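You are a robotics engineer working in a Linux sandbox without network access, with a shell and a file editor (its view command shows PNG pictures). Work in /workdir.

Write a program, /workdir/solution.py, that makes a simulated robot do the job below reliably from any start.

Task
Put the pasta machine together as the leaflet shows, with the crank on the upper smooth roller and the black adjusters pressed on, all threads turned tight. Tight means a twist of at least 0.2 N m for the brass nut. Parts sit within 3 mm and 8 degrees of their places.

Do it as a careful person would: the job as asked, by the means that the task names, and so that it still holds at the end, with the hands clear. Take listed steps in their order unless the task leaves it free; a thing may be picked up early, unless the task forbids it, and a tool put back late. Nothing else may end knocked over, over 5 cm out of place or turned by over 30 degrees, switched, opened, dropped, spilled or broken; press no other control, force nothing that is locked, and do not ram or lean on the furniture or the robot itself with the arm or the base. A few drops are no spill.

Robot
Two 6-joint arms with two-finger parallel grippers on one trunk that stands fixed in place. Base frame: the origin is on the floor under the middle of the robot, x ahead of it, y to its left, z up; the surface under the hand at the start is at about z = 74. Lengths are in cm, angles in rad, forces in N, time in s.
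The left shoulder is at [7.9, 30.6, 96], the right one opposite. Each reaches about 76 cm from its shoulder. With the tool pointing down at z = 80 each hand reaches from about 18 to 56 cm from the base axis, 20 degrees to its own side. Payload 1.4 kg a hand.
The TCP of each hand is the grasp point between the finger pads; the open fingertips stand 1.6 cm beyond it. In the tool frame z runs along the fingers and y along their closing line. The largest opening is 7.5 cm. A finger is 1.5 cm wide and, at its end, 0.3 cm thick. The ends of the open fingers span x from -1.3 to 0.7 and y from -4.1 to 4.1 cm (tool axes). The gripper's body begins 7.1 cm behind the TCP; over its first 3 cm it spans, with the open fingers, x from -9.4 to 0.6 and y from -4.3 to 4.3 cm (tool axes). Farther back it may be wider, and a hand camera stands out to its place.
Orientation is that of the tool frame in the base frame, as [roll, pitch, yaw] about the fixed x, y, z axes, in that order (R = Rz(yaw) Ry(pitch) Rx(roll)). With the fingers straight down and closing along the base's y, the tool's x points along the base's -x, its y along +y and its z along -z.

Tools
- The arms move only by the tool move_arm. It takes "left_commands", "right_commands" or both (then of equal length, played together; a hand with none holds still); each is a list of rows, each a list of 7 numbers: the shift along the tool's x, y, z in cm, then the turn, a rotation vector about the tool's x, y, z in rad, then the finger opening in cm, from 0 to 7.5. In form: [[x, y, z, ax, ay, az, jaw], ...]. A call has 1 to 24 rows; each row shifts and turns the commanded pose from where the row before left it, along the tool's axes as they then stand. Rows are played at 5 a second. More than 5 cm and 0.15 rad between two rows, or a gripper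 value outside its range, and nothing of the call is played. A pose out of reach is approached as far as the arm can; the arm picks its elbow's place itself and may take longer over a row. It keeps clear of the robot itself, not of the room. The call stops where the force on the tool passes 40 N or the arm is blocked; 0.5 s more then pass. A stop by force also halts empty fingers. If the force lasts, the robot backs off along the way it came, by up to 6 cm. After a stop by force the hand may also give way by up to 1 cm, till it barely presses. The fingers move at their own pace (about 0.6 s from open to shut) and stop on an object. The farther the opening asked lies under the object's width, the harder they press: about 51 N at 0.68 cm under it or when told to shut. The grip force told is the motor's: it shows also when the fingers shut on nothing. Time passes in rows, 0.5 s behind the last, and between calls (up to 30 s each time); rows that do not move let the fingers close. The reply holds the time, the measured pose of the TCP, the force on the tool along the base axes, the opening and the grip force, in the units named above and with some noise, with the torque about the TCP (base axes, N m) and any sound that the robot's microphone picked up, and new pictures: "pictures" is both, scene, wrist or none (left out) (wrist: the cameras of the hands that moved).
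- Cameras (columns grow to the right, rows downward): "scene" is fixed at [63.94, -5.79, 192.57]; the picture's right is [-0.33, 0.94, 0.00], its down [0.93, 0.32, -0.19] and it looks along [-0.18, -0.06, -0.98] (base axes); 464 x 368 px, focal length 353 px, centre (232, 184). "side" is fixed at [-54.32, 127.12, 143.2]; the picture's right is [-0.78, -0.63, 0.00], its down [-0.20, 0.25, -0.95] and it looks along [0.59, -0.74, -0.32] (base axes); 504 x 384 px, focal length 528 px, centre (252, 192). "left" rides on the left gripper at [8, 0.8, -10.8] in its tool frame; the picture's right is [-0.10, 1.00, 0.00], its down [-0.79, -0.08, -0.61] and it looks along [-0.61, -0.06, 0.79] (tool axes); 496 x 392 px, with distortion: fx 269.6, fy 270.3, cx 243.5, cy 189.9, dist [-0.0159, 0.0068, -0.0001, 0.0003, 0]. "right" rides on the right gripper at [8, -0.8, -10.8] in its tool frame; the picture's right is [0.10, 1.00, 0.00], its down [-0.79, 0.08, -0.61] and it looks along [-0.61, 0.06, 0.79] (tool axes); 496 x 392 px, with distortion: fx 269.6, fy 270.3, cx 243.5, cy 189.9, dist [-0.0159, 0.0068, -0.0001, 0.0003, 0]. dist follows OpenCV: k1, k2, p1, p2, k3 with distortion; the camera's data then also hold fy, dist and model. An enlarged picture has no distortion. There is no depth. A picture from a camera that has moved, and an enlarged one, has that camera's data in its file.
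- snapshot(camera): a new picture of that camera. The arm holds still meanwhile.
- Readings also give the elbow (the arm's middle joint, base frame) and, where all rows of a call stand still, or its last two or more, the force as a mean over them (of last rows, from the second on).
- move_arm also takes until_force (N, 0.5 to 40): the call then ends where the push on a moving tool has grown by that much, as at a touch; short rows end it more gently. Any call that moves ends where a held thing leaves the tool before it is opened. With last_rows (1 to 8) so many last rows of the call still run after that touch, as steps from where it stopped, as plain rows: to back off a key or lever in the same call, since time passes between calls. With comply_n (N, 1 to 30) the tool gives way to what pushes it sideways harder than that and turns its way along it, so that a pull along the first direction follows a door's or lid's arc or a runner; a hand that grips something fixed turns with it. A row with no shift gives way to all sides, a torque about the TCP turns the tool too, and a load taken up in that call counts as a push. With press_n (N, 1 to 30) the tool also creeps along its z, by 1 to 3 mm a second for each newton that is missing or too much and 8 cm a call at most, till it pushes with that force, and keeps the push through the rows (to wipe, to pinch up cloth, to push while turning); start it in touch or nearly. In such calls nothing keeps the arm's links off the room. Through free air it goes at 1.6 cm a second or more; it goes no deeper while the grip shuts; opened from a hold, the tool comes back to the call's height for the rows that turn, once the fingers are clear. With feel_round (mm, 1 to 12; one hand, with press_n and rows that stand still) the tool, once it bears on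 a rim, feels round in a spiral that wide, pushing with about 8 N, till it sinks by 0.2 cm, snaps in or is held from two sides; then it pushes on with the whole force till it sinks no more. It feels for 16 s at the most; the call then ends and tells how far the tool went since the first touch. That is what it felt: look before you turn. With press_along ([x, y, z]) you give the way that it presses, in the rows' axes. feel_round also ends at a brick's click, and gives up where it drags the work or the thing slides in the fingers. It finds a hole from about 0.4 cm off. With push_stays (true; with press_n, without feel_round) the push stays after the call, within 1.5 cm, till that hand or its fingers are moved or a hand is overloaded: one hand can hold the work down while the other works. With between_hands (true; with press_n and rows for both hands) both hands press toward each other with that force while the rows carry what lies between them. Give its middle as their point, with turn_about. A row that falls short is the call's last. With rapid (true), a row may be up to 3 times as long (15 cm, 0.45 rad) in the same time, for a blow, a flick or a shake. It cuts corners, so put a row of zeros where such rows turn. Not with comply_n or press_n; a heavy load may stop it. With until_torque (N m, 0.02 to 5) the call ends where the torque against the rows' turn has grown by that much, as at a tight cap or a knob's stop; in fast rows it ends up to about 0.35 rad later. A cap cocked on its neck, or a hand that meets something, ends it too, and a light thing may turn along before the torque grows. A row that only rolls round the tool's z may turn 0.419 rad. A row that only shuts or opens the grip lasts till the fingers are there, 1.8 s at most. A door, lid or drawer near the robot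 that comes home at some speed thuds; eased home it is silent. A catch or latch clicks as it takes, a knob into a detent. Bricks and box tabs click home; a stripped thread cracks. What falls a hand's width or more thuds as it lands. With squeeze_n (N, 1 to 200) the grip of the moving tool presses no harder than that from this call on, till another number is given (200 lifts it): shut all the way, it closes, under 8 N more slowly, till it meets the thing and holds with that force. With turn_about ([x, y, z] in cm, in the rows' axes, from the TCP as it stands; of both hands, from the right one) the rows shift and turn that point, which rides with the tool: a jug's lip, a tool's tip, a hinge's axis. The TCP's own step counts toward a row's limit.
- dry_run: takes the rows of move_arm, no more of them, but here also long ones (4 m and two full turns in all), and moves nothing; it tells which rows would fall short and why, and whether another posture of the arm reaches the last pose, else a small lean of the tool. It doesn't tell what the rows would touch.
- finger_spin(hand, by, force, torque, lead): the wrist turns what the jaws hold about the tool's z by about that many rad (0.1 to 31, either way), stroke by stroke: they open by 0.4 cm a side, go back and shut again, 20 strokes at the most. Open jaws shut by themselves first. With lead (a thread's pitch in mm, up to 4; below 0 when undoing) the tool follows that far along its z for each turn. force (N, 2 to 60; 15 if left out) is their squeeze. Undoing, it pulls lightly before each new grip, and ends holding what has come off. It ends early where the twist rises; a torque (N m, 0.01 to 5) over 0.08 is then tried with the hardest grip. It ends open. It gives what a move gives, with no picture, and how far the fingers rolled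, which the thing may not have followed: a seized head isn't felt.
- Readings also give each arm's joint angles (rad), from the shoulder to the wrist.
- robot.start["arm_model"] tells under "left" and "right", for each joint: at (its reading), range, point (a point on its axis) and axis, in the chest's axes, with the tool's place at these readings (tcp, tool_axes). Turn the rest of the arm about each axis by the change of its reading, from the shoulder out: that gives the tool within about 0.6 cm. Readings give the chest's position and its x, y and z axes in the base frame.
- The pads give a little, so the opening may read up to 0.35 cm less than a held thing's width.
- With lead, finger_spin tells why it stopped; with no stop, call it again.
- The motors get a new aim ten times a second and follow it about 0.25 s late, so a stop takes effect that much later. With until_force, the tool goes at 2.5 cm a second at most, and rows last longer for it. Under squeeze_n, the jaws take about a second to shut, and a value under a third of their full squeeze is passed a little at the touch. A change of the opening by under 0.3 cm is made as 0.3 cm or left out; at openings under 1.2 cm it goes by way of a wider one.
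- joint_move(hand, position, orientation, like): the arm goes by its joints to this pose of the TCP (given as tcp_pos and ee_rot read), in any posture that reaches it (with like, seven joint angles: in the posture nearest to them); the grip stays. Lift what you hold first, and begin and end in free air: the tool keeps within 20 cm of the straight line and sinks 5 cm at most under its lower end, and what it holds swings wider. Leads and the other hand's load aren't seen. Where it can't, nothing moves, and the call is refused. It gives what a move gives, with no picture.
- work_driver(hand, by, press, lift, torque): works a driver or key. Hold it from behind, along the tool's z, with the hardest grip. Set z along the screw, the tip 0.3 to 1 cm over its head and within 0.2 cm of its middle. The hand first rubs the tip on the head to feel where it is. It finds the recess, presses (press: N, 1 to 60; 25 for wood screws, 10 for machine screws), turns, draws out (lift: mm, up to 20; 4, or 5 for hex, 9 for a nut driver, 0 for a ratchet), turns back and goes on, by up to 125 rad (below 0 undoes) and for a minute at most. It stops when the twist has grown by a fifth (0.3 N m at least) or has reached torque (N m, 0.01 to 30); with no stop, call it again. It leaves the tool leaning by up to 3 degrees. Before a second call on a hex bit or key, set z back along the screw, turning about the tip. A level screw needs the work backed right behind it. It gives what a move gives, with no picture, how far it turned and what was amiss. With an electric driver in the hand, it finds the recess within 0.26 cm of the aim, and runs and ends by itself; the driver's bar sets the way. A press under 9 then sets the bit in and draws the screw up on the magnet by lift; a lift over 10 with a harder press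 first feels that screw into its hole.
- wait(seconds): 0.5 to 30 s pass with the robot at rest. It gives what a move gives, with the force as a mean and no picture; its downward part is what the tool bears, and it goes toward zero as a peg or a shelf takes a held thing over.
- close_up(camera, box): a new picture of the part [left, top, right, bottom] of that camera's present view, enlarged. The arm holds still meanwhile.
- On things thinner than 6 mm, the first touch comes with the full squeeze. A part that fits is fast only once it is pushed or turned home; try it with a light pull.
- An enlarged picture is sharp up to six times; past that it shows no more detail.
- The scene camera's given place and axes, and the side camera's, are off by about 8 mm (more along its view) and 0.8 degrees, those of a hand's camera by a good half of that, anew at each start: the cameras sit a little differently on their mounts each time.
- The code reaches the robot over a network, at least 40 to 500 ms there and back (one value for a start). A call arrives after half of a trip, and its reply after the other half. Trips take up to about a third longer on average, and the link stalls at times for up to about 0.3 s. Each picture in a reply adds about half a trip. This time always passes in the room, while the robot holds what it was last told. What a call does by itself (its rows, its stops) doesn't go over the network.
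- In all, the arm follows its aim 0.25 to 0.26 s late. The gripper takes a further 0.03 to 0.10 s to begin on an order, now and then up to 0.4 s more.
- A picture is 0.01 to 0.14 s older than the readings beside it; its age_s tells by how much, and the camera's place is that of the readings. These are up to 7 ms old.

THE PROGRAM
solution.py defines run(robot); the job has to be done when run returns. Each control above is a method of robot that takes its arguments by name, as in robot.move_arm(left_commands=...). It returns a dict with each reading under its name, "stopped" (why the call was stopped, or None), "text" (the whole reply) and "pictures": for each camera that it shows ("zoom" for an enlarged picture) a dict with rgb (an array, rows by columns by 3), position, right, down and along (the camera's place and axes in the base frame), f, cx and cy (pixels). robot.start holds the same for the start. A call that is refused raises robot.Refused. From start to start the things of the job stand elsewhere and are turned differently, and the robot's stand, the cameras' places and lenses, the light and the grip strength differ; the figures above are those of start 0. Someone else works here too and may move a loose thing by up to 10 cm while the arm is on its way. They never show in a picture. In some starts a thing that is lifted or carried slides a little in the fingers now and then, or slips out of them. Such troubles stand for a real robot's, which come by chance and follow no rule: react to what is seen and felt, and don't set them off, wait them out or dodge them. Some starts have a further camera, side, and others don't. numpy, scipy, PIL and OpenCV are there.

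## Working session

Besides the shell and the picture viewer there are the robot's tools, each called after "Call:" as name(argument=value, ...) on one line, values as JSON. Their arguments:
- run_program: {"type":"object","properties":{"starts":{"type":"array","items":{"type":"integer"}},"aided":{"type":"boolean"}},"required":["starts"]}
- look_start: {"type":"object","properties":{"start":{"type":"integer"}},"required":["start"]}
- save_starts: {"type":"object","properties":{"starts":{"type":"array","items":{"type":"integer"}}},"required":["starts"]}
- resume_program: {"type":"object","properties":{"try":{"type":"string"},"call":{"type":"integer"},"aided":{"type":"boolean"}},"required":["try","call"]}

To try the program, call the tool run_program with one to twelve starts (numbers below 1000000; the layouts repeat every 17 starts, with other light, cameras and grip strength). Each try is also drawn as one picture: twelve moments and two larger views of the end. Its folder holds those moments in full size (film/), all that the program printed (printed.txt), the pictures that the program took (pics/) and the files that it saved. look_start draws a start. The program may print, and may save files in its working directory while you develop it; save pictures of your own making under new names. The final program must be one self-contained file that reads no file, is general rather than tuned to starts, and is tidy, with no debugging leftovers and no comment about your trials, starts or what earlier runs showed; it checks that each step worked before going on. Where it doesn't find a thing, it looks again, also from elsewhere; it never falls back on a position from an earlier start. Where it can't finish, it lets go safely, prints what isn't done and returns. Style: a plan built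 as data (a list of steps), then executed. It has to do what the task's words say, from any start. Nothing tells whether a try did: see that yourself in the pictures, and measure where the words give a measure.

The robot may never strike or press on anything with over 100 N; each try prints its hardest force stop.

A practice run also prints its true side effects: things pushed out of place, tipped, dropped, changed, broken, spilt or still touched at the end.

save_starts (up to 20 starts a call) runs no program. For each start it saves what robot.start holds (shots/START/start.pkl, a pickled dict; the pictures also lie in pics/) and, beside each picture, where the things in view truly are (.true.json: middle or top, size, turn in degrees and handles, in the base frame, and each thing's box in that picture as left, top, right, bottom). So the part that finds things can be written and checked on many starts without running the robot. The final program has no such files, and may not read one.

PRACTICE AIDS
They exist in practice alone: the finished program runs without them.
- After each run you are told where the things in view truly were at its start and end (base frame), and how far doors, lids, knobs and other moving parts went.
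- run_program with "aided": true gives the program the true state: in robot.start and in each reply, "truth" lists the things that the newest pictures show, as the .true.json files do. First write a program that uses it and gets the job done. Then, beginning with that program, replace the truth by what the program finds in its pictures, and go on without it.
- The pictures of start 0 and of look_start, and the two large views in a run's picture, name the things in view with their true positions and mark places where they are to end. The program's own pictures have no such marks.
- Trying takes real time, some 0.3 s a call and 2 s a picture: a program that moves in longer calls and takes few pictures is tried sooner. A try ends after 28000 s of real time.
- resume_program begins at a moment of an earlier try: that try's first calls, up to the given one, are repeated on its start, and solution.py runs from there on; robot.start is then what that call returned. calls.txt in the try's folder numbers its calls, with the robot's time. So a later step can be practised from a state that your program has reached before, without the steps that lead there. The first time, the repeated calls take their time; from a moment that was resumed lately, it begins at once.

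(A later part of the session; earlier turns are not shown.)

```bash
cd /workdir; cat src/n_job.py src/o_run.py; cat src/g_kinds.py
```

```text
# ---------------------------------------------------------------- getting the table ready

def look_over_table(world):
    """Surveys the table, and again with the arms parked otherwise while parts are missing."""
    unseen = clear_the_view(world, False)
    world.survey()
    for _ in range(2):
        if world.unfound() and unseen.any():
            unseen &= clear_the_view(world, unseen)
            world.survey()


def learn_arms(world, looks=6):
    for arm in world.arms.values():
        calibrate(world, arm, looks)


def swept_by(world, T):
    """The patch of table over which the base slides to this pose."""
    plate = BASE.shape.hulls[0]
    return np.vstack([apply(between(world.machine, T, s), plate) for s in (0, 0.5, 1)])


def in_the_way(world, T, things):
    patch = cv2.convexHull(swept_by(world, T)[:, :2].astype(np.float32))
    depth = lambda t: max(cv2.pointPolygonTest(patch, p[:2].tolist(), True) for p in apply(t.T, t.shape.outline))
    return [t for t in things if depth(t) > -1.6]


def rod_reach(world, T):
    """How far the farther rod is from the shoulder on its side."""
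    rods = apply(T, [(-ROD, 0, 0), (ROD, 0, 0)])[:, :2]
    return max(np.linalg.norm(rods - arm.kin.root[:2], axis=1).min() for arm in world.arms.values())


def choose_berth(world):
    """A place for the base where a hand can stand straight over each rod, with little in the way."""
    racks, parts = [t for t in world.loose() if not t.kind.grips], [t for t in world.loose() if t.kind.grips]
    floor = Floor(world, [(t.shape, t.T) for t in racks])
    facing = math.copysign(QUARTER, heading(world.machine))
    places = [pose((x, y, world.level), rot(EZ * (facing + a * DEG))) for x in range(37, 47, 2) for y in np.arange(-9, 10, 1.5) for a in (-12, -6, 0, 6, 12)]

    def price(T):
        room = floor.room(apply(T, BASE.shape.outline)).min()
        return (20 * len(in_the_way(world, T, racks)) + len(in_the_way(world, T, parts)) + 6 / (room + 0.1)
                + 0.6 * max(0, rod_reach(world, T) - 41) + 0.4 * max(0, 14 - world.inland(T[:3, 3])[0]) + 0.05 * abs(wrap(heading(T) - facing)) / DEG)

    return min((T for T in places if rod_reach(world, T) < 44.5), key=price)


def slide_base(world):
    """Takes the base by its two rods and slides it to its berth."""
    base = Thing(Sighting(BASE, world.machine, None, 1.0))
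    ends = [Station(world, base, T, way=(0, 0, 0.1)) for T in (world.machine, world.berth)]
    obstacles = [world.obstacles(), Solids([(BASE.shape, world.berth)])]
    holds = {}
    for h, arm in enumerate(world.arms.values()):
        own = np.array([apply(world.machine, g.T[:3, 3])[1] * arm.kin.side < world.machine[1, 3] * arm.kin.side for g in BASE.grips])
        for end, solids in zip(ends, obstacles):
            end.check(solids, [(h, 0, g) for g in np.flatnonzero(own & np.isfinite(end.costs[h, 0]))])
        costs = np.where(own, ends[0].costs[h, 0] + ends[1].costs[h, 0], np.inf)
        if not np.isfinite(costs.min()):
            raise Trouble(f"the {arm.hand} hand cannot get at the base")
        holds[arm] = BASE.grips[costs.argmin()].T
    for arm, hold in holds.items():
        travel(world, arm, world.machine @ hold @ shift(z=-STAND_OFF), 3.5, rest=2)
        look_at_machine(world, arm)
        arm.reach(world.machine @ hold, 0.3, tries=2)
    for arm in holds:
        close_fingers(arm, 0.8)
        if arm.width < 0.3:
            raise Trouble(f"the {arm.hand} hand missed its rod")
    rods = {arm: apply(inv(arm.tool), apply(world.machine @ hold, (0, 0, 0))) for arm, hold in holds.items()}
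    holds = {arm: inv(world.machine) @ arm.tool for arm in holds}
    now, pull = world.machine, dict.fromkeys(holds, 0.0)
    for _ in range(4):
        count = math.ceil(gap(now, world.berth)[0] / 0.7 + 12 * gap(now, world.berth)[1]) + 2
        rows = {}
        for arm, hold in holds.items():
            path = arm.kin.solve(np.array([between(now, world.berth, (k + 1) / count) @ hold for k in range(count)]))[0]
            pull[arm] += 2.5
            way = (world.berth @ hold - now @ hold)[:3, 3]
            rows[arm] = arm.rows(arm.aims(path, pull[arm] * way / max(1.0, np.linalg.norm(way)))[0])
        play_together(rows)
        now = pose_from_pair([apply(hold, rods[arm]) for arm, hold in holds.items()], [apply(arm.tool, rods[arm]) for arm in holds], world.level)
        trace("slide", now[:3, 3], heading(now) / DEG, [arm.reply[arm.hand + "_wrist_force"] for arm in holds])
        if gap(now, world.berth)[0] < 0.8 and gap(now, world.berth)[1] < 3 * DEG:
            break
    world.calibration.machine = now
    world.calibration.loosen(0.6, 2)
    for arm in holds:
        arm.relax()
    for arm in holds:
        let_go(world, arm, 3.5)
    world.berth = None


def pose_from_pair(own, found, level):
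    """The pose on the table that takes two points of a body to where they were found."""
    angle = lambda pair: math.atan2(*(pair[1] - pair[0])[1::-1])
    R = rot(EZ * (angle(found) - angle(own)))
    return pose((*(np.mean(found, 0) - R @ np.mean(own, 0))[:2], level), R)


def bring_base_near(world):
    for _ in range(3):
        if rod_reach(world, world.machine) < 45:
            return
        world.berth = choose_berth(world)
        trace("berth", world.berth[:3, 3], heading(world.berth) / DEG)
        for thing in in_the_way(world, world.berth, [t for t in world.loose() if t.kind.grips]):
            set_aside(world, thing)
        checkpoint(world, "cleared")
        slide_base(world)
        look_over_table(world)
        learn_arms(world, 2)
    raise Trouble("the base does not come within reach")


def gather(world):
    """Fetches forward the parts that the growing machine would cut off from the hands."""
    for thing in [t for t in world.loose() if t.kind.grips and t.kind is not FRAME and t.score > 0.6]:
        last = max(k for k, seat in enumerate(SEATS) if seat.kind is thing.kind)
        gone = {seat.kind for seat in SEATS[:last]} - {thing.kind}
        built = [(seat.kind.shape, world.machine @ seat.T) for seat in SEATS[:last]]
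        is_open = lambda more: Station(world, thing, thing.T).is_open(world.obstacles([thing] + [t for t in world.loose() if t.kind in gone], more))
        if not is_open(built) and is_open([]):
            set_aside(world, thing)
# ---------------------------------------------------------------- the plan

class Step:
    def __init__(self, goal, action, seat=None):
        self.goal, self.action, self.seat = goal, action, seat

    def take(self, world):
        self.action(world, *([self.seat] if self.seat else []))


def make_plan():
    fastenings = {NUT: ("tighten", tighten), ADJUSTER: ("press home", press_home), CRANK: ("settle", settle_crank)}
    plan = [Step("find the parts", look_over_table),
            Step("learn the errors of the arms", learn_arms),
            Step("bring the base within reach", bring_base_near),
            Step("gather the far parts", gather)]
    for seat in SEATS:
        plan.append(Step(f"fit {seat.name}", install, seat))
        if seat.kind in fastenings:
            verb, action = fastenings[seat.kind]
            plan.append(Step(f"{verb} {seat.name}", action, seat))
    return plan + [Step("draw the hands back", draw_back)]


def draw_back(world):
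    for arm in world.arms.values():
        park(world, arm)


def get_clear(world):
    """Takes the strain off the arms, and empty fingers away from whatever they touch."""
    reply = world.robot.wait(seconds=0.5)
    for arm in world.arms.values():
        arm.note(reply)
        if arm.held and arm.width < 0.25:
            lose(world, arm)
        room = clearance(world, arm, arm.tool, arm.width, world.obstacles())[0]
        if not arm.held and room < 0.5:
            let_go(world, arm, max(arm.jaw, arm.width + RELEASE))
        elif arm.adrift and room < 2:
            arm.glide(moved(arm.tool, (0, 0, 3)), 0.9, free=False)


def give_up(world, left):
    """Puts down what the hands hold, draws them back and says what is not done."""
    try:
        get_clear(world)
        for arm in world.arms.values():
            if arm.held:
                put_away(world, arm)
        draw_back(world)
    except Exception as trouble:
        print(f"while letting go: {trouble}")
    print("not done: " + "; ".join(step.goal for step in left))


def recover(world, setbacks):
    """Gets ready for another try: at first with a held part still in hand, later from fresh looks at table and machine."""
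    get_clear(world)
    holders = [arm for arm in world.arms.values() if arm.held]
    if not holders or setbacks > 1:
        for arm in holders:
            put_away(world, arm)
        look_over_table(world)
    if setbacks > 1:
        for hand in HANDS:
            world.calibration.unsettle(hand)
        learn_arms(world, 2)


MOST_SETBACKS = 8


def run(robot):
    world, plan = World(robot), make_plan()
    carry_out(world, plan, set())


def carry_out(world, plan, done):
    setbacks, upset = dict.fromkeys(plan, 0), False
    while left := [step for step in plan if step not in done or step.seat not in (None, *world.filled)]:
        step = left[0]
        done -= set(left)
        if setbacks[step] == MOST_SETBACKS:
            return give_up(world, left)
        try:
            if upset:
                recover(world, setbacks[step])
                upset = False
                continue
            trace("STEP", step.goal)
            step.take(world)
            done.add(step)
            checkpoint(world, [plan.index(s) for s in done])
        except Exception as trouble:
            print(f"{step.goal}: {trouble}")
            trace("TROUBLE", trouble, "" if isinstance(trouble, Trouble) else traceback.format_exc())
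            setbacks[step] += 1
            upset = True
    print("the pasta machine is put together")
# ---------------------------------------------------------------- kinds of things: how they rest and how they are gripped

class Rest:
    """One way of lying on the table, and how far a thing may depart from it when it lies on a rack.

    fee is the price of putting a thing down like this."""

    def __init__(self, shape, R=np.eye(4), turns=2 * math.pi, lift=0.0, slack=0.08, tilt=(0.4, 0.4), fee=0.0):
        self.down = shift(z=-apply(R, shape.corners)[:, 2].min()) @ R
        self.T, self.turns, self.slack, self.tilt, self.fee = moved(self.down, (0, 0, lift)), turns, slack, tilt, fee

    def spread(self, T, sideways, yaw=10.0):
        return spread((sideways, sideways, self.slack), (*self.tilt, yaw), T @ inv(self.T))


class Grip:
    """A tool pose in a part's frame, for fingers that open by slack. A poor grip serves only to bring the part to a handier place."""

    def __init__(self, T, width, slack, cost, poor, settled):
        self.T, self.width, self.slack, self.cost, self.poor, self.settled = T, width, slack, cost, poor, settled

    def room(self, solids):
        """How close the open hand comes to the part itself."""
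        balls = hand_balls(self.width + self.slack)
        balls = np.vstack([balls - (0, 0, back, 0) for back in (0, 0.7, 1.5, 3)])
        return (solids.distance(apply(self.T, balls[:, :3])) - balls[:, 3]).min()


def grips(point, closing, width, pitches, backs, approach=-EZ, cost=0.0, poor=False, skews=(0,), banks=(0,), depth=0.0, slack=1.3):
    """Grips that close on a point: skewed about the approach, banked toward one finger, tipped about the closing line
    and held back along the fingers. depth is the part's size across the closing line, which widens a skewed grip."""
    found = []
    for across, pitch, back, askew, bank in itertools.product((closing, -closing), pitches, backs, skews, banks):
        square = pose(point, np.array([np.cross(across, approach), across, approach]).T)
        reach = turn(EY, -pitch * DEG) @ shift(z=-back)
        price = cost + 3 * poor + 2 * (back - backs[0]) + abs(askew) / 10 + abs(bank) / 10
        span = width * math.cos(askew * DEG) + depth * math.sin(abs(askew) * DEG)
        found.append(Grip(square @ turn(EZ, askew * DEG) @ turn(EX, bank * DEG) @ reach, width,
                          (0.8 if poor else slack) + span - width, price, poor, square @ reach))
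    return found


class Kind:
    def __init__(self, name, shape, girth, rests, grips=(), axis=EZ, order=1, weight=0.2, sure=0.65):
        self.name, self.shape, self.girth, self.weight, self.sure = name, shape, girth, weight, sure
        solids = Solids([(shape, np.eye(4))])
        self.grips = [grip for grip in grips if grip.room(solids) > -0.1]
        self.rests = [Rest(shape, **rest) for rest in rests]
        self.twins = np.array([turn(axis, k * 2 * math.pi / order) for k in range(order)])

    def rest_of(self, T):
        return max(self.rests, key=lambda rest: (rest.T @ self.twins)[:, 2, :3].dot(T[2, :3]).max())

    def twin_nearest(self, T, reference):
        """Of the poses in which the thing looks the same, the one most like the reference."""
        poses = T @ self.twins
        return poses[np.einsum("nij,ij->n", poses[:, :3, :3], reference[:3, :3]).argmax()]


HALF, QUARTER, ROUND = math.pi, math.pi / 2, 72
SKEWS = (-32, -22, -11, 0, 11, 22, 32)
TIPS = (-56, -50, -42, -33, -22, -11, 0, 11, 22, 33, 42, 50, 56)
RIGHTING = [sign * a for a in (38, 45, 52, 70, 90, 110, 128, 135, 142, 160, 180) for sign in (1, -1)]
UPSIDE_DOWN = turn(EY, HALF)

ROD = 8.3
BASE = Kind("base", base_shape(), 3.0, [{}], [g for x in (-ROD, ROD) for a in range(0, 180, 15)
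                                             for g in grips((x, 0, 5.8), rot(EZ * a * DEG) @ EX, 2.0, (42, 50), (0.3,))])
FRAME = Kind("side frame", frame_shape(), 1.0,
             [dict(turns=HALF, lift=0.7, slack=0.3, tilt=(0.7, 1.5), fee=20.0), dict(R=turn(EY, QUARTER), tilt=(3, 3), slack=0.3, fee=12.0)],
             grips((0, 0, 7.8), EX, 1.4, TIPS, (0.0, 0.8), slack=3.6) + grips((0, 0, 7.8), EX, 1.4, TIPS, (0.0, 0.8), cost=3)
             + grips((0, 0, 6.5), EY, 5.7, RIGHTING[:10], (1.1, 1.45), poor=True)
             + [g for side in (1, -1) for z in (5.8, 8.3) for g in grips((0, 0, z), EY, 5.7, TIPS[::2], (1.3,), side * EX, z - 5, True)]
             + [g for side in (1, -1) for y in (5.37, -5.37)
                for g in grips((0, y, 7.5), EY, 2.45, TIPS[::2], (1.4,), side * EX, 4, True, (-18, 0, 18), depth=0.4)]
             + [g for point, approach in (((0, 5, 2.5), -EY), ((0, -5, 2.5), EY), ((0, 5, 6.5), -EY), ((0, -5, 6.5), EY), ((0, 0, 1.7), EZ))
                for g in grips(point, EX, 1.4, TIPS[::2], (0.4,), approach, 2, True)], order=2, weight=3.9)
RIBBED, SMOOTH = (Kind(name + " roller", roller_shape(name == "ribbed"), 1.0, [dict(lift=0.8, slack=0.7, tilt=(0.1, 2))],
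                       grips((0, 0, 0), EY, 2.6, TIPS[2:-2], (0.4, 0.8))
                       + [g for x in (-6, -3, 0, 3, 6) for g in grips((x, 0, 0), EY, 2.6, (-42, -20, 0, 20, 42), (0.7, 1.3), cost=abs(x) / 2, poor=True)],
                       EX, ROUND, weight, sure=0.55) for name, weight in (("ribbed", 3.0), ("smooth", 4.2)))
SPINDLE = Shape().rod(0, (0, 0), -7.5, 7.5, 1.3).rod(0, (0, 0), -11.2, 11.2, 0.66).finish()
GEAR = np.array([(x, math.cos(a * DEG), math.sin(a * DEG)) for x in (-9.95, -9.65, -9.35) for a in range(0, 360, 15)])
BLOCK = Kind("slide block", block_shape(), 0.6,
             [dict(turns=HALF), dict(R=turn(EX, QUARTER), tilt=(6, 0.4), fee=8.0), dict(R=turn(EY, QUARTER), tilt=(0.4, 6), fee=12.0),
              dict(R=UPSIDE_DOWN, turns=HALF, fee=12.0)],
             grips((0, 0, 1.6), EX, 2.4, TIPS, (0.8, 1.15))
             + [g for closing, width, depth in ((EX, 2.4, 1.9), (EY, 1.9, 2.4))
                for g in grips((0, 0, 1.6), closing, width, (0, 22, 42, 50, 54), (1.0, 1.4), poor=True, skews=SKEWS, depth=depth)
                + grips((0, 0, 1.75), closing, width, (50, 54), (1.0, 1.4), poor=True, skews=SKEWS[1:-1], banks=(-31, -20, 20, 31), depth=depth)
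                + grips((0, 0, 1.25), closing, width, RIGHTING, (1.0, 1.45), poor=True)], order=2, weight=0.05)
BAR = Kind("top bar", bar_shape(), 0.6,
           [dict(lift=0.6, slack=0.7, tilt=(8, 3)), dict(R=turn(EY, QUARTER), fee=12.0), dict(R=turn(EY, -QUARTER), fee=12.0),
            dict(R=UPSIDE_DOWN @ turn(EX, 5.7 * DEG), tilt=(1, 3), fee=12.0), dict(R=turn(EX, QUARTER), fee=30.0)],
           grips((0, 0, 0.7), EX, 1.6, TIPS, (0.9, 1.2)) + grips((0, -2, 0.7), EX, 1.6, TIPS, (0.9, 1.2), cost=1)
           + grips((0, 1.6, 0.7), EX, 1.6, TIPS, (0.9, 1.2), cost=1)
           + [g for y in (-5.8, 5.8) for g in grips((0, y, 0.8), EX, 1.6, (-56, -45, 45, 56), (1.3,), cost=2, poor=True, skews=(-20, 0, 20), depth=1.5)]
           + [g for a in range(-45, 46, 15) for g in grips((0, 3.5, 1.8), rot(EZ * a * DEG) @ EY, 0.6, TIPS, (1.2,), cost=abs(a) / 20, poor=True)]
           + grips((0, 3.5, 1.7), EY, 0.6, RIGHTING[:6], (1.4,), poor=True) + grips((0, 2, 0.6), EX, 1.6, RIGHTING, (1.0, 1.4), poor=True)
           + [g for side in (1, -1) for g in grips((0, 0, 0.6), EZ, 1.2, TIPS[2:-2], (1.1,), approach=side * EX, poor=True)],
           weight=1.0)
PIN = with_pin(Shape(0.05)).finish()
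FLIPS = np.array([shift(z=0.6) @ R @ shift(z=-0.6) for R in (np.eye(4), turn(EZ, HALF), turn(EY, HALF), turn(EX, HALF))])
NUT = Kind("brass nut", nut_shape(), 0.7, [dict(turns=0), dict(R=turn(EY, QUARTER), fee=8.0), dict(R=UPSIDE_DOWN, turns=0, fee=12.0)],
           grips((0, 0, 1.35), EX, 2.44, TIPS, (0.8, 1.15)) + grips((0, 0, 1.2), EX, 2.44, RIGHTING, (1.0, 1.45), poor=True)
           + grips((0, 0, 1.6), EX, 2.44, (56,), (1.1, 1.45), poor=True, banks=(-31, -20, 0, 20, 31))
           + grips((0, 0, 0.95), EZ, 1.9, (0,), (0.7, 1.2), EX, poor=True, skews=(-15, 0, 15), depth=2.0), order=ROUND)
GUARD = Kind("gear guard", guard_shape(), 1.2, [{}] + [dict(R=turn(axis, side * QUARTER), fee=12.0) for axis in (EY, EX) for side in (1, -1)],
             grips((-0.85, 0, 10.0), EY, 5.0, TIPS, (0.9, 1.2)) + grips((-0.85, 0, 10.0), EX, 0.94, TIPS, (0.9, 1.2), cost=9)
             + grips((-0.85, 0, 9.9), EY, 5.0, RIGHTING[:10], (1.45,), cost=2, poor=True)
             + grips((-0.85, 0, 10.0), EX, 0.94, TIPS, (0.9,), poor=True, skews=(-15, 0, 15), depth=1.5)
             + grips((-0.85, 0, 10.0), EX, 0.94, RIGHTING[6:10], (0.9,), cost=3, poor=True), weight=1.0)
ADJUSTER = Kind("adjuster", adjuster_shape(), 0.6, [dict(R=turn(EY, QUARTER), tilt=(0.4, 6)), dict(turns=0), dict(R=UPSIDE_DOWN, turns=0, fee=12.0)],
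                grips((0, 0, 2.7), EX, 2.3, (0, *range(-135, -29, 15), *range(30, 136, 15)), (0.3, 0.8, 1.1))
                + grips((0, 0, 2.5), EX, 2.3, RIGHTING[12:], (1.0, 1.4), poor=True)
                + grips((0, 0, 1.7), EZ, 3.4, (0,), (0.7, 1.2), EX, poor=True, skews=(-15, 0, 15), depth=2.0), order=ROUND, weight=0.1)
CRANK = Kind("crank", crank_shape(), 0.7, [dict(R=turn(EX, side * QUARTER)) for side in (1, -1)],
             [g for side in (1, -1) for g in grips((5.6, 0, -5.5), EZ, 2.0, TIPS[2:-2], (0.8, 1.0), -side * EY)
              + grips((5.6, 0, -5.5), EZ, 2.0, TIPS, (1.2,), -side * EY, poor=True, skews=(-20, 0, 20), depth=2.0)
              + grips((2.95, 0, -2.8), EX, 0.5, TIPS, (1.1,), -side * EY, poor=True, skews=(-20, 0, 20), depth=2.0)], weight=0.8, sure=0.6)
ROLLER_RACK = Kind("roller rack", roller_rack_shape(), 2.5, [dict(turns=HALF)])
FRAME_RACK = Kind("frame rack", frame_rack_shape(), 1.0, [dict(turns=HALF)])
BAR_RACK = Kind("bar rack", bar_rack_shape(), 0.5, [dict(turns=HALF)])
KIT = {GUARD: 1, FRAME: 2, RIBBED: 2, SMOOTH: 2, BAR: 2, CRANK: 1, BLOCK: 4, NUT: 2, ADJUSTER: 2, ROLLER_RACK: 1, FRAME_RACK: 1, BAR_RACK: 1}
```

```bash
cd /workdir; cat dev/lg.sh; for s in 96 98 99; do echo == $s; grep -E "TROUBLE|LOST|DROP|POOR|STEP" runs/050_start$s/log.txt | cut -c1-150; done
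```

```text
#!/bin/bash
# lg.sh dir from to [grep -v pattern]
awk -v a=$2 -v b=$3 '{n=substr($1,2)+0; if ($1 ~ /^c[0-9]/ && n>=a && n<=b) print}' /workdir/runs/$1/log.txt | grep -Ev "${4:- survey |CHECKPOINT}" | sed -E 's/ p[0-9]+ t[0-9]+//; s/np.float64//g; s/  +/ /g; s/\[ /[/g; s/ \]/]/g; s/(^|[^0-9])0\.([0-9])/\1.\2/g' | cut -c1-200
== 96
c0 p0 t0 STEP find the parts
c17 p13 t9 STEP learn the errors of the arms
c46 p25 t90 STEP bring the base within reach
c125 p50 t234 STEP gather the far parts
c125 p50 t234 STEP fit the side frame at the crank end
c147 p55 t279 STEP fit the side frame at the guard end
c169 p59 t317 STEP fit the lower smooth roller
c190 p63 t357 STEP fit the lower ribbed roller
c214 p68 t405 STEP fit the upper smooth roller
c233 p72 t439 STEP fit the upper ribbed roller
c254 p76 t480 STEP fit the rear slide block at the guard end
c272 p80 t513 STEP fit the rear slide block at the crank end
c282 p82 t533 LOST slide block [45.6  30.73 83.15]
c282 p82 t533 TROUBLE the slide block slipped out of the fingers 
c315 p108 t557 STEP fit the rear slide block at the crank end
c333 p112 t601 STEP fit the front slide block at the guard end
c361 p118 t652 STEP fit the front slide block at the crank end
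c368 p120 t699 TROUBLE the slide block is not where it was 
c414 p159 t733 STEP fit the front slide block at the crank end
c507 p214 t895 TROUBLE the fingers missed the slide block 
c564 p257 t967 STEP fit the front slide block at the crank end
c735 p327 t1271 TROUBLE the front slide block at the crank end does not go in 
c770 p345 t1332 STEP fit the front slide block at the crank end
c799 p353 t1388 STEP fit the top bar at the guard end
c826 p359 t1433 STEP fit the top bar at the crank end
c834 p361 t1459 TROUBLE the top bar is not where it was 
c850 p374 t1469 STEP fit the top bar at the crank end
c858 p376 t1501 TROUBLE the top bar is not where it was 
c885 p393 t1544 STEP fit the top bar at the crank end
c894 p395 t1574 TROUBLE the top bar is not where it was 
c922 p412 t1622 STEP fit the top bar at the crank end
c939 p415 t1672 LOST top bar [ 41.21 -27.58  77.9 ]
c939 p415 t1672 TROUBLE the top bar slipped out of the fingers 
c982 p445 t1730 STEP fit the top bar at the crank end
c999 p448 t1778 LOST top bar [40.15 46.5  89.49]
c999 p448 t1778 TROUBLE the top bar slipped out of the fingers 
c1028 p465 t1827 STEP fit the top bar at the crank end
c1031 p466 t1836 TROUBLE no grip works for the top bar 
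c1058 p483 t1888 STEP fit the top bar at the crank end
c1133 p500 t2046 STEP fit the brass nut at the guard end
c1158 p506 t2093 STEP tighten the brass nut at the guard end
c1285 p526 t2324 STEP fit the brass nut at the crank end
c1322 p534 t2399 STEP tighten the brass nut at the crank end
c1425 p552 t2567 TROUBLE the brass nut at the crank end is not tight 
c1442 p565 t2577 STEP tighten the brass nut at the crank end
c1475 p573 t2626 TROUBLE the brass nut at the crank end is not tight 
c1503 p590 t2668 STEP tighten the brass nut at the crank end
c1548 p598 t2738 TROUBLE the hand was stopped at a nut 
c1579 p615 t2787 STEP tighten the brass nut at the crank end
c1639 p627 t2878 STEP fit the gear guard
c1678 p634 t2951 STEP fit the adjuster at the guard end
c1681 p635 t2970 TROUBLE the adjuster is not where it was 
c1728 p674 t3000 STEP fit the adjuster at the guard end
c1780 p684 t3112 STEP press home the adjuster at the guard end
c1780 p684 t3112 STEP fit the adjuster at the crank end
c1858 p737 t3214 TROUBLE no adjuster is in sight 
c1904 p776 t3243 STEP fit the adjuster at the crank end
c1983 p829 t3352 TROUBLE no adjuster is in sight 
c2040 p872 t3414 STEP fit the adjuster at the crank end
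c2118 p925 t3520 TROUBLE no adjuster is in sight 
c2176 p968 t3577 STEP fit the adjuster at the crank end
c2253 p1021 t3681 TROUBLE no adjuster is in sight 
c2311 p1064 t3742 STEP fit the adjuster at the crank end
c2388 p1117 t3846 TROUBLE no adjuster is in sight 
c2447 p1160 t3904 STEP fit the adjuster at the crank end
c2525 p1213 t4016 TROUBLE no adjuster is in sight 
c2585 p1256 t4082 STEP fit the adjuster at the crank end
c2665 p1309 t4193 TROUBLE no adjuster is in sight 
c2722 p1352 t4255 STEP fit the adjuster at the crank end
c2802 p1405 t4360 TROUBLE no adjuster is in sight 
== 98
c0 p0 t0 STEP find the parts
c16 p12 t8 STEP learn the errors of the arms
c43 p24 t86 STEP bring the base within reach
c121 p48 t229 STEP gather the far parts
c121 p48 t229 STEP fit the side frame at the crank end
c144 p53 t273 STEP fit the side frame at the guard end
c168 p60 t312 STEP fit the lower smooth roller
c186 p64 t349 STEP fit the lower ribbed roller
c193 p65 t363 LOST ribbed roller [50.37 33.52 80.44]
c193 p65 t363 TROUBLE the ribbed roller slipped out of the fingers 
c210 p77 t373 STEP fit the lower ribbed roller
c230 p81 t420 STEP fit the upper smooth roller
c251 p86 t456 STEP fit the upper ribbed roller
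c268 p90 t488 STEP fit the rear slide block at the guard end
c305 p98 t573 STEP fit the rear slide block at the crank end
c340 p106 t659 STEP fit the front slide block at the guard end
c372 p113 t733 STEP fit the front slide block at the crank end
c382 p114 t757 TROUBLE the fingers missed the slide block 
c399 p126 t768 STEP fit the front slide block at the crank end
c402 p127 t784 TROUBLE no hand can get at the slide block 
c457 p167 t857 STEP fit the front slide block at the crank end
c534 p217 t976 TROUBLE no slide block is in sight 
c588 p257 t1043 STEP fit the front slide block at the crank end
c665 p307 t1165 TROUBLE no slide block is in sight 
c719 p347 t1227 STEP fit the front slide block at the crank end
c794 p397 t1344 TROUBLE no slide block is in sight 
c848 p437 t1406 STEP fit the front slide block at the crank end
c924 p487 t1520 TROUBLE no slide block is in sight 
c977 p527 t1579 STEP fit the front slide block at the crank end
c1056 p577 t1701 TROUBLE no slide block is in sight 
c1109 p617 t1764 STEP fit the front slide block at the crank end
c1185 p667 t1886 TROUBLE no slide block is in sight 
== 99
c0 p0 t0 STEP find the parts
c17 p13 t10 STEP learn the errors of the arms
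c47 p25 t99 STEP bring the base within reach
c114 p47 t231 STEP gather the far parts
c114 p47 t231 STEP fit the side frame at the crank end
c135 p51 t274 STEP fit the side frame at the guard end
c187 p65 t372 STEP fit the lower smooth roller
c208 p69 t417 STEP fit the lower ribbed roller
c227 p73 t454 STEP fit the upper smooth roller
c229 p74 t460 TROUBLE no hand can get at the smooth roller 
c247 p87 t474 STEP fit the upper smooth roller
c251 p88 t498 TROUBLE no hand can get at the smooth roller 
c279 p105 t550 STEP fit the upper smooth roller
c282 p106 t561 TROUBLE no hand can get at the smooth roller 
c311 p123 t617 STEP fit the upper smooth roller
c346 p131 t691 STEP fit the upper ribbed roller
c363 p135 t726 STEP fit the rear slide block at the guard end
c365 p136 t736 TROUBLE the slide block is not where it was 
c381 p149 t748 STEP fit the rear slide block at the guard end
c404 p154 t810 STEP fit the rear slide block at the crank end
c432 p162 t873 STEP fit the front slide block at the guard end
c443 p163 t906 TROUBLE the fingers missed the slide block 
c461 p176 t919 STEP fit the front slide block at the guard end
c499 p184 t1020 STEP fit the front slide block at the crank end
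c499 p184 t1020 TROUBLE no hand can get at the slide block 
c515 p197 t1030 STEP fit the front slide block at the crank end
c515 p197 t1030 TROUBLE no hand can get at the slide block 
c542 p214 t1082 STEP fit the front slide block at the crank end
c542 p214 t1082 TROUBLE no hand can get at the slide block 
c568 p231 t1129 STEP fit the front slide block at the crank end
c568 p231 t1129 TROUBLE no hand can get at the slide block 
c594 p248 t1177 STEP fit the front slide block at the crank end
c598 p249 t1188 TROUBLE no hand can get at the slide block 
c625 p266 t1235 STEP fit the front slide block at the crank end
c625 p266 t1235 TROUBLE no hand can get at the slide block 
c652 p283 t1284 STEP fit the front slide block at the crank end
c652 p283 t1284 TROUBLE no hand can get at the slide block 
c693 p313 t1342 STEP fit the front slide block at the crank end
c693 p313 t1342 TROUBLE no hand can get at the slide block 
```

```bash
cd /workdir; cat dev/t_plan.py; ls shots | head -40; cat src/b_kin.py
```

```text
from lib import *
import os
import lib; lib.trace=lambda *a: None
cv2.setNumThreads(1)
class Fake:
    def __init__(s): s.start=start(0)
found=pickle.load(open('data/found.pkl','rb'))
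EDGE=[-69,-50,-57,-51,-53,-64,-53,-64,-54,-55,-53.5,-64,-49.5,-58,-58.5,-55,-55]
def true_world(L):
    w=World(Fake()); K={k.name:k for k in KIT}; e=EDGE[L]; w.outline=np.array([(24,e),(24,e+121),(85,e+121),(85,e)],np.float32)
    for a in w.arms.values(): a.read=a.kin.solve(parking_poses(a)[0])[0][0]
    add=lambda k,T: w.things.append(Thing(Sighting(k,T,spread(.1,1),1)))
    for t in truth(L):
        n=t['name']
        if 'base' in n: w.calibration.machine=true_pose(t); w.has_machine=True
        elif 'crank' in n: add(CRANK,pz(*t['centre'],t['yaw'])@shift(-4,-2.75,0)@turn(EX,QUARTER))
        elif 'nut' not in n:
            T=true_pose(t)
            if 'bar' in n: T=pz(*t['centre'],t['yaw'])@shift(z=-1.1)
            add(K[n],T)
    for n,T,_ in found[L+17]:
        if 'rack' in n or n in('adjuster','brass nut'): add(K[n],moved(T,(0,0,74-apply(T,K[n].shape.corners)[:,2].min())))
    for t in w.things: t.T=moved(t.T,(float(os.environ.get("DX",0)),0,0)); t.examined=True
    w.calibration.machine=moved(w.machine,(float(os.environ.get("DX",0)),0,0))
    return w
def sim(L):
    w=true_world(L); t0=time.time(); out=['%d'%L]; hand={}
    def pick_(world,arm,thing,T,grip):
        hand['t']=thing; out.append('%s%s%.0f%s'%(thing.kind.name.split()[-1][:2],arm.hand[0].upper(),math.degrees(math.acos(-(T@grip.T)[2,2])),'p'*grip.poor)); return True
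    def put_(world,arm,T): hand['t'].T=T; out[-1]+='~'
    lib.pick=pick_; lib.put_down=put_; lib.use=lambda w,a:a; lib.look_over_table=lambda w:None; lib.search_closely=lambda *a:None
    def slide(w): w.calibration.machine=w.berth; out.append('berth%s'%w.berth[:2,3].round().tolist()); w.berth=None
    lib.slide_base=slide; lib.learn_arms=lambda *a:None
    try:
        bring_base_near(w); gather(w); out.append('|')
        for s in SEATS[:int(os.environ.get("N",99))]:
            try: arm,T=fetch(w,s); hand['t'].seat=inv(w.machine)@T; out[-1]=out[-1][2:] if not out[-2].endswith('~') else out[-1]
            except Trouble as e:
                out.append('FAIL(%s %s)'%(e,[t.centre[:2].round().astype(int).tolist() for t in w.loose(s.kind)]))
                if w.loose(s.kind): w.loose(s.kind)[0].seat=s.T
    except Trouble as e: out.append('FAIL(%s)'%e)
    print(' '.join(out),'%.0fs'%(time.time()-t0),flush=True)
if __name__=='__main__':
    for L in sys.argv[1:]: sim(int(L))
0
1
10
1001
11
12
13
14
15
16
17
18
2
3
34
35
4
5
52
54
57
6
7
8
9
# ---------------------------------------------------------------- arm kinematics

class Kinematics:
    """Closed-form model of one arm: swivel, shoulder, elbow, wrist pitch, wrist roll, tool spin."""

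    UPPER, FORE, FORE_BEND = 26.4, math.hypot(24.5, 6.0), math.atan2(24.5, 6.0)
    OUTSET, NECK, REACH, CRANK, STRAIGHTEST = 2.0, 7.4, 16.63, 4.4, 0.4
    HOME = np.diag([-1.0, 1.0, -1.0])

    def __init__(self, start, hand):
        model = start["arm_model"][hand]
        chest = np.array(start["chest position"], float)
        self.root = np.array([model["point"][0][0], model["point"][0][1], model["point"][1][2]]) + chest
        self.side = -1.0 if hand == "left" else 1.0
        self.limits = np.array([model["range"][i] for i in (0, 1, 3, 4, 5, 6)])
        self.least = np.where(np.arange(6) == 2, self.STRAIGHTEST, self.limits[:, 0])

    def solve(self, T):
        """Joint angles (n, 6), the margin to the nearest limit in rad, and elbow and wrist points."""
        T = np.asarray(T).reshape(-1, 4, 4)
        R = T[:, :3, :3]
        centre = T[:, :3, 3] - self.REACH * R[:, :, 2] - self.CRANK * R[:, :, 0] - self.root
        swivel = np.arctan2(centre[:, 1], centre[:, 0])
        c, s = np.cos(swivel)[:, None], np.sin(swivel)[:, None]
        B = R @ self.HOME
        M0, M1, M2 = c * B[:, 0] + s * B[:, 1], c * B[:, 1] - s * B[:, 0], B[:, 2]
        pitch = np.arctan2(M0[:, 2], M2[:, 2])
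        roll = -np.arcsin(np.clip(M1[:, 2], -1, 1))
        spin = np.arctan2(M1[:, 0], M1[:, 1])
        r = np.hypot(centre[:, 0], centre[:, 1]) - self.OUTSET + self.NECK * np.sin(pitch)
        z = centre[:, 2] + self.NECK * np.cos(pitch)
        span = np.hypot(r, z)
        cos = (span ** 2 - self.UPPER ** 2 - self.FORE ** 2) / (2 * self.UPPER * self.FORE)
        bend = np.arccos(np.clip(cos, -1, 1))
        shoulder = np.arctan2(r, z) - np.arctan2(self.FORE * np.sin(bend), self.UPPER + self.FORE * np.cos(bend))
        elbow = bend - self.FORE_BEND + math.pi / 2
        q = np.stack([self.side * swivel, shoulder, elbow, pitch - shoulder - elbow + math.pi,
                      math.pi / 2 - self.side * roll, -self.side * spin], 1)
        margin = np.minimum(q - self.limits[:, 0], self.limits[:, 1] - q).min(1)
        margin = np.minimum(margin, np.where(cos < 1, bend - 0.25, -0.25 - (span - self.UPPER - self.FORE) / 10))
        out = np.concatenate([c, s, 0 * c], 1)
        joint = lambda radius, height: self.root + (radius[:, None] + self.OUTSET) * out + height[:, None] * EZ
        points = np.stack([joint(self.UPPER * np.sin(shoulder), self.UPPER * np.cos(shoulder)), joint(r, z),
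                           centre + self.root], 1)
        return q, margin, points

    def margin(self, T):
        return self.solve(T)[1]

    def chain(self, q):
        """The tool's pose, and a point on each joint's axis and the axis."""
        pitch = q[1] + q[2] + q[3] - math.pi
        fore = q[1] + q[2] - math.pi / 2 + self.FORE_BEND
        swivel = rot(EZ * self.side * q[0])
        out, across = swivel[:, 0], swivel[:, 1]
        shoulder = self.root + self.OUTSET * out
        elbow = shoulder + self.UPPER * (math.sin(q[1]) * out + math.cos(q[1]) * EZ)
        wrist = elbow + self.FORE * (math.sin(fore) * out + math.cos(fore) * EZ)
        neck = swivel @ rot(EY * pitch)
        centre = wrist - self.NECK * neck[:, 2]
        R = neck @ rot(EX * self.side * (math.pi / 2 - q[4])) @ rot(-EZ * self.side * q[5]) @ self.HOME
        axes = np.array([self.side * EZ, across, across, across, -self.side * neck[:, 0], self.side * R[:, 2]])
        T = pose(centre + self.REACH * R[:, 2] + self.CRANK * R[:, 0], R)
        return T, np.array([self.root, shoulder, elbow, wrist, centre, centre]), axes

    def forward(self, q):
        return self.chain(q)[0]

    def jacobian(self, q, point):
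        """Shift of a point that rides on the tool, and the turn, per rad of each joint (6 x 6)."""
        _, origins, axes = self.chain(q)
        return np.vstack([np.cross(axes, point - origins).T, axes.T])

    def holding_torque(self, q):
        """What the motors give to carry the arm's own weight, in N m."""
        T, origins, axes = self.chain(q)
        masses = ((1, 1.2, (origins[1] + origins[2]) / 2), (2, 0.85, (origins[2] + origins[3]) / 2), (3, 0.45, origins[3]),
                  (4, 0.4, origins[4]), (5, 0.7, apply(T, (-self.CRANK, 0, -10))))
        return sum((np.arange(6) <= link) * np.cross(axes, at - origins)[:, 2] * mass * 0.0981 for link, mass, at in masses)


def read_pose(reply, hand):
    return pose(reply[hand + "_tcp_pos"], Rotation.from_euler("xyz", reply[hand + "_ee_rot"]).as_matrix())


def read_joints(reply, hand):
    return np.array(reply[hand + "_joint angles"], float)[[0, 1, 3, 4, 5, 6]]
```

```bash
cd /workdir; bash dev/lg.sh 050_start99 363 500 | head -120
```

```text
c363 measure ribbed roller support .75 seen 173 [.02 .01 .2] [-0. .92 .22]
c363 STEP fit the rear slide block at the guard end
c365 rivals [((-.0), (.0), .0, 0), ((-.0), (.0), .0, 0), ((.0), (.0), .0, 0), ((-.0), (.0), .0, 1), ((-.0), (.0), .0, 1), ((-.0), (.0), .0, 2), ((-.0), (.0), .0, 2), ((-.0), (.0), .0, 3), ((-.0), (.0)
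c365 thing slide block score -.00 [0. 0. 0.] turn .0 [39.46 -13.46 74.93]
c365 TROUBLE the slide block is not where it was 
c381 sight None support .83 seen 1005 strain .6 [.04 -0. .04] [-0. .01 -.02]
c381 STEP fit the rear slide block at the guard end
c384 rivals [((.86), (1.0), .0, 0)]
c384 thing slide block score .86 [-.15 -.2 .03] turn .4 [39.32 -13.67 74.96]
c384 pick right slide block off .25 .4 room .50 margin .78
c391 held slide block support .88 seen 147 [.12 -.01 .12] [.04 -.21 .11] width 2.29
c394 sight right support .76 seen 199 strain .2 [-.01 .01 -.01] [0. .02 .01]
c394 sight right support .78 seen 201 strain .1 [-.06 .02 -.02] [-.03 .06 0.]
c394 held slide block support .90 seen 137 [.01 .01 0.] [-.07 -.22 .08] width 2.29
c394 approach room [.3 1.27] [.52 .46] [-.81 -.25 4.69] [1.37 1.35 .75]
c395 move 3.3 [0. 0. 0.] .0 -> [-.21 -.01 3.52] [.28 .29 -.11] [-2.5, -2.3, -.8]
c396 sight right support .76 seen 209 strain 1.1 [.01 -.03 -.02] [-.06 .03 -.03]
c396 held slide block support .85 seen 126 [-0. -0. .01] [-.04 -.16 .03] width 2.29
c397 move 2.8 [0. 0. 0.] .0 -> [.05 -.03 2.75] [-.25 .23 .03] [-.3, .9, 1.2]
c398 move [2.4 .7] [0. 0. 0.] .0 -> [-.08 -.23 .85] [.75 -1.11 -.03] [-.9, .5, 1.1]
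c399 move [-.3] [0. 0. 0.] .0 -> [-.04 -.14 .2] [.34 -.45 0.] [-3.5, 1.0, 7.6]
c400 move -1.2 [-.02 -.07 0.] .0 -> [-.07 -.13 .2] [.64 -.13 .13] [-4.1, .1, 10.2]
c404 measure slide block support .84 seen 94 [-0. -0. .05] [.12 .09 -.01]
c404 STEP fit the rear slide block at the crank end
c406 rivals [((.91), (1.0), .0, 0)]
c406 thing slide block score .91 [-.24 -.05 .12] turn .2 [34.91 -13.47 75.03]
c406 pick right slide block off .28 .2 room .63 margin .88
c411 held slide block support .89 seen 158 [-.1 0. -.03] [.11 -.55 .2] width 2.29
c413 sight right support .79 seen 207 strain .2 [-.01 .02 0.] [0. .01 .01]
c413 held slide block support .95 seen 134 [.01 0. .01] [.06 -.71 -.01] width 2.29
c413 approach room [.33 1.15] [.79 .72] [.04 -.14 2.98] [.45 .01 .4]
c414 move [2.4 .7] [0. 0. 0.] .0 -> [-.17 .03 1.94] [.07 .18 -.22] [-1.1, 1.1, 7.3]
c415 sight right support .80 seen 213 strain 1.0 [.01 -.03 0.] [-.05 .01 -.04]
c415 held slide block support .95 seen 111 [-0. 0. -0.] [-0. -.16 -.01] width 2.29
c415 held slide block support .89 seen 122 [.02 0. .01] [-.02 .05 .05] width 2.29
c415 in touch [-.14 .03 1.95] [.23 .14 -.24]
c416 move 3.1 [.09 -.02 0.] -.0 -> [.1 -.13 2.82] [-.19 .01 .02] [-.6, -1.0, -1.0]
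c417 move [2.4 .7] [.09 -.02 0.] -.0 -> [.09 .22 2.07] [.39 -.18 -.12] [-1.5, 1.0, 10.5]
c418 sight right support .69 seen 194 strain 2.4 [-0. .04 .01] [.07 -.02 .03]
c418 sight right support .82 seen 206 strain .4 [-.18 .06 .05] [-.01 -.03 .11]
c418 held slide block support .95 seen 121 [-0. -0. 0.] [-.01 -.1 -.05] width 2.29
c418 held slide block support .94 seen 118 [-.01 -0. -0.] [-.01 -.12 -.05] width 2.29
c418 in touch [.02 .08 2.1] [.53 -.19 .04]
c419 move 3.1 [.08 -.07 0.] .0 -> [.08 -.01 3.1] [.26 -.19 .02] [-1.6, .3, -1.8]
c420 move [2.4 .7] [.08 -.07 0.] .0 -> [-.08 .01 2.09] [-.07 .22 -.03] [-1.7, .8, 7.8]
c421 sight right support .80 seen 206 strain 3.0 [.02 -.06 0.] [-.06 -0. -.02]
c421 held slide block support .93 seen 120 [0. -0. -.01] [.06 -.09 -.01] width 2.29
c421 held slide block support .93 seen 120 [0. -0. -0.] [.07 -.08 0.] width 2.29
c421 in touch [-.03 .02 2.1] [.01 .12 -.06]
c422 move 3.1 [.13 -.02 0.] .0 -> [-.02 -.01 3.22] [-.1 .25 .12] [.4, -.2, -1.3]
c423 move [2.4 .7] [.13 -.02 0.] .0 -> [.09 .23 2.21] [.44 .03 -.03] [-1.0, .9, 11.9]
c424 sight right support .81 seen 194 strain .8 [-.01 .02 .01] [.01 -0. .02]
c424 held slide block support .93 seen 130 [-0. 0. .01] [-.07 -.07 .05] width 2.29
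c424 held slide block support .92 seen 127 [-.01 .01 -.01] [-.13 -.07 -.02] width 2.29
c424 in touch [.06 .38 2.11] [.51 .15 .04]
c425 move 3.1 [-0. -.3 0.] -.0 -> [-.13 -.14 3.1] [-.01 .08 .09] [-.2, -.5, -1.1]
c426 move [2.4 .7] [-0. -.3 0.] -.0 -> [-.07 -.09 1.] [.23 .08 -.38] [.4, -.9, 1.2]
c427 move [-.3] [0. 0. 0.] .0 -> [-.1 -.11 .01] [-.4 -.12 .26] [-.7, -.1, 4.1]
c428 move -1.2 [-.05 -.05 0.] .0 -> [-.15 -.1 .01] [-.28 -.04 .2] [-1.6, -.8, 10.6]
c432 measure slide block support .81 seen 125 [-.02 0. .05] [0. -.38 -.06]
c432 STEP fit the front slide block at the guard end
c436 rivals [((.81), (1.0), .0, 0)]
c436 thing slide block score .81 [-.16 -.1 .09] turn .6 [68.02 .34 74.98]
c436 pick left slide block off .20 .6 room .69 margin .43
c443 TROUBLE the fingers missed the slide block 
c461 sight None support .82 seen 984 strain 1.5 [.15 .07 .05] [-.01 .02 -.18]
c461 STEP fit the front slide block at the guard end
c465 rivals [((.36), (.5), .0, 0), ((.31), (.5), .0, 0), ((.37), (.5), .0, 0), ((.74), (.83), .0, 1), ((.44), (.94), .0, 2), ((.21), (.17), .0, 2), ((.11), (.05), .0, 3), ((.09), (.0), .0, 3)]
c465 thing slide block score .79 [-.15 -.12 -0.] turn 89.3 [70.79 .91 74.89]
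c465 pick left slide block off 1.92 89.3 room -1.45 margin -1.87
c467 rivals [((.77), (.91), .0, 0)]
c467 thing slide block score .80 [-.16 .15 -.24] turn 1.2 [78.07 28.69 74.65]
c467 pick left slide block off .32 1.2 room .21 margin .22
c475 held slide block support .74 seen 123 [.08 .11 .13] [-.75 .68 .32] width 1.97
c477 held slide block support .75 seen 123 [.01 .01 -0.] [-.03 .4 -.05] width 1.97
c479 put slide block [.2 .07 -.05]
c485 rivals [((.95), (1.0), .0, 0)]
c485 thing slide block score .95 [-.07 -.18 -.06] turn 2.1 [44.12 47.88 74.85]
c485 pick left slide block off .22 2.1 room .99 margin .97
c490 held slide block support .94 seen 145 [-.17 -.04 -.04] [.02 -.32 -.01] width 2.29
c492 sight left support .84 seen 626 strain .4 [-.01 -.04 -.01] [.01 -0. .02]
c492 held slide block support .92 seen 110 [0. -0. -0.] [-.09 .14 .04] width 2.29
c492 approach room [.4 1.16] [.74 .66] [.26 -.08 2.91] [-.31 .04 -.83]
c493 move [2.4 .7] [0. 0. 0.] .0 -> [.02 .09 1.16] [.21 -.09 0.] [-.3, -.3, 1.1]
c494 move [-.3] [0. 0. 0.] .0 -> [.05 0. .05] [.09 -.13 .03] [-.7, .3, 3.0]
c495 move -1.2 [.02 0. 0.] .0 -> [.05 .04 .07] [.21 -.12 .02] [-1.1, .3, 9.2]
c499 measure slide block support .86 seen 119 [-.02 -0. .04] [.04 -.45 -.05]
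c499 STEP fit the front slide block at the crank end
c499 TROUBLE no hand can get at the slide block 
```

```bash
cd /workdir; grep -E "^c(36[3-5]|43[2-9]|44[0-3]) " runs/050_start99/log.txt | cut -c1-260; sed -n '434,446p' runs/050_start99/calls.txt | cut -c1-400; ls runs/050_start99/ov | awk -F_ '$1+0>=0' | sed -n 1,400p | tr '\n' ' ' | cut -c1-3000
```

```text
c363 p135 t726 measure ribbed roller support 0.75 seen 173 [0.02 0.01 0.2 ] [-0.    0.92  0.22]
c363 p135 t726 CHECKPOINT 10 real 545 cpu 62
c363 p135 t726 STEP fit the rear slide block at the guard end
c365 p136 t736 rivals [(np.float64(-0.0), np.float64(0.0), 0.0, 0), (np.float64(-0.0), np.float64(0.0), 0.0, 0), (np.float64(0.0), np.float64(0.0), 0.0, 0), (np.float64(-0.0), np.float64(0.0), 0.0, 1), (np.float64(-0.0), np.float64(0.0), 0.0, 1), (np.float64(-
c365 p136 t736 thing slide block score -0.00 [0. 0. 0.] turn 0.0 [ 39.46 -13.46  74.93]
c365 p136 t736 TROUBLE the slide block is not where it was 
c432 p162 t873 measure slide block support 0.81 seen 125 [-0.02  0.    0.05] [ 0.   -0.38 -0.06]
c432 p162 t873 CHECKPOINT 12 real 686 cpu 94
c432 p162 t873 STEP fit the front slide block at the guard end
c436 p163 t893 rivals [(np.float64(0.81), np.float64(1.0), 0.0, 0)]
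c436 p163 t893 thing slide block score 0.81 [-0.16 -0.1   0.09] turn 0.6 [68.02  0.34 74.98]
c436 p163 t893 pick left slide block off 0.20 0.6 room 0.69 margin 0.43
c443 p163 t906 TROUBLE the fingers missed the slide block 
434 887.8 s move_arm
435 893.1 s move_arm
436 893.4 s close_up
437 895.7 s move_arm
438 896.9 s move_arm
439 898.9 s move_arm
440 900.7 s move_arm
441 902.0 s move_arm
442 903.4 s move_arm
443 905.6 s move_arm
444 906.9 s wait
445 907.9 s joint_move
446 913.6 s move_arm
0017_machine.jpg 0017_machine.pkl 0020_machine.jpg 0020_machine.pkl 0022_machine.jpg 0022_machine.pkl 0025_machine.jpg 0025_machine.pkl 0027_machine.jpg 0027_machine.pkl 0029_machine.jpg 0029_machine.pkl 0031_machine.jpg 0031_machine.pkl 0034_machine.jpg 0034_machine.pkl 0036_machine.jpg 0036_machine.pkl 0039_machine.jpg 0039_machine.pkl 0041_machine.jpg 0041_machine.pkl 0044_machine.jpg 0044_machine.pkl 0047_machine.jpg 0047_machine.pkl 0050_crank.jpg 0050_crank.pkl 0056_held.jpg 0056_held.pkl 0060_held.jpg 0060_held.pkl 0067_machine.jpg 0067_machine.pkl 0071_machine.jpg 0071_machine.pkl 0101_machine.jpg 0101_machine.pkl 0105_machine.jpg 0105_machine.pkl 0108_machine.jpg 0108_machine.pkl 0111_machine.jpg 0111_machine.pkl 0114_machine.jpg 0114_machine.pkl 0116_side_frame.jpg 0116_side_frame.pkl 0122_held.jpg 0122_held.pkl 0124_held.jpg 0124_held.pkl 0124_machine.jpg 0124_machine.pkl 0135_measure.jpg 0135_measure.pkl 0138_side_frame.jpg 0138_side_frame.pkl 0143_held.jpg 0143_held.pkl 0145_machine.jpg 0145_machine.pkl 0146_held.jpg 0146_held.pkl 0146_machine.jpg 0146_machine.pkl 0149_machine.jpg 0149_machine.pkl 0150_held.jpg 0150_held.pkl 0150_machine.jpg 0150_machine.pkl 0155_machine.jpg 0155_machine.pkl 0156_held.jpg 0156_held.pkl 0156_machine.jpg 0156_machine.pkl 0159_machine.jpg 0159_machine.pkl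 0160_held.jpg 0160_held.pkl 0160_machine.jpg 0160_machine.pkl 0172_held.jpg 0172_held.pkl 0172_machine.jpg 0172_machine.pkl 0175_held.jpg 0175_held.pkl 0175_machine.jpg 0175_machine.pkl 0178_held.jpg 0178_held.pkl 0178_machine.jpg 0178_machine.pkl 0187_measure.jpg 0187_measure.pkl 0191_smooth_roller.jpg 0191_smooth_roller.pkl 0197_held.jpg 0197_held.pkl 0199_held.jpg 0199_held.pkl 0199_machine.jpg 0199_machine.pkl 0208_measure.jpg 0208_measure.pkl 0211_ribbed_roller.jpg 0211_ribbed_roller.pkl 0217_held.jpg 0217_held.pkl 0219_held.jpg 0219_held.pkl 0219_machine.jpg 0219_machine.pkl 0227_measure.jpg 0227_measure.pkl 0229_smooth_roller.jpg 0229_smooth_roller.pkl 0247_machine.jpg 0247_machine.pkl 0251_smooth_roller.jpg 0251_smooth_roller.pkl 0268_machine.jpg 0268_machine.pkl 0271_machine.jpg 0271_machine.pkl 0274_machine.jpg 0274_machine.pkl 0277_machine.jpg 0277_machine.pkl 0279_machine.jpg 0279_machine.pkl 0282_smooth_roller.jpg 0282_smooth_roller.pkl 0299_machine.jpg 0299_machine.pkl 0302_machine.jpg 0302_machine.pkl 0305_machine.jpg 0305_machine.pkl 0308_machine.jpg 0308_machine.pkl 0311_machine.jpg 0311_machine.pkl 0314_smooth_roller.jpg 0314_smooth_roller.pkl 0317_smooth_roller.jpg 0317_smooth_roller.pkl 0322_held.jpg 0322_held.pkl 0324_held.jpg 0324_held.pkl 0331_smooth_roller.jpg 0331_smooth_roller.pkl 0337_held.jpg 0337_held.pkl 0339_held.jpg 0339_held.pkl 0339_machine.jpg 0339_machine.pkl 0346_measure.jpg 0346_measure.pkl 0349_ribbed_roller.jpg 0349_ribbed_roller.pkl 0354_held.jpg 0354_held.pkl 0356_held.jpg 0356_held.pkl 0356_machine.jpg 0356_machine.pkl 0363_measure.jpg 0363_measure.pkl 0365_slide_block.jpg 0365_slide_block.pkl 0381_machine.jpg
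```

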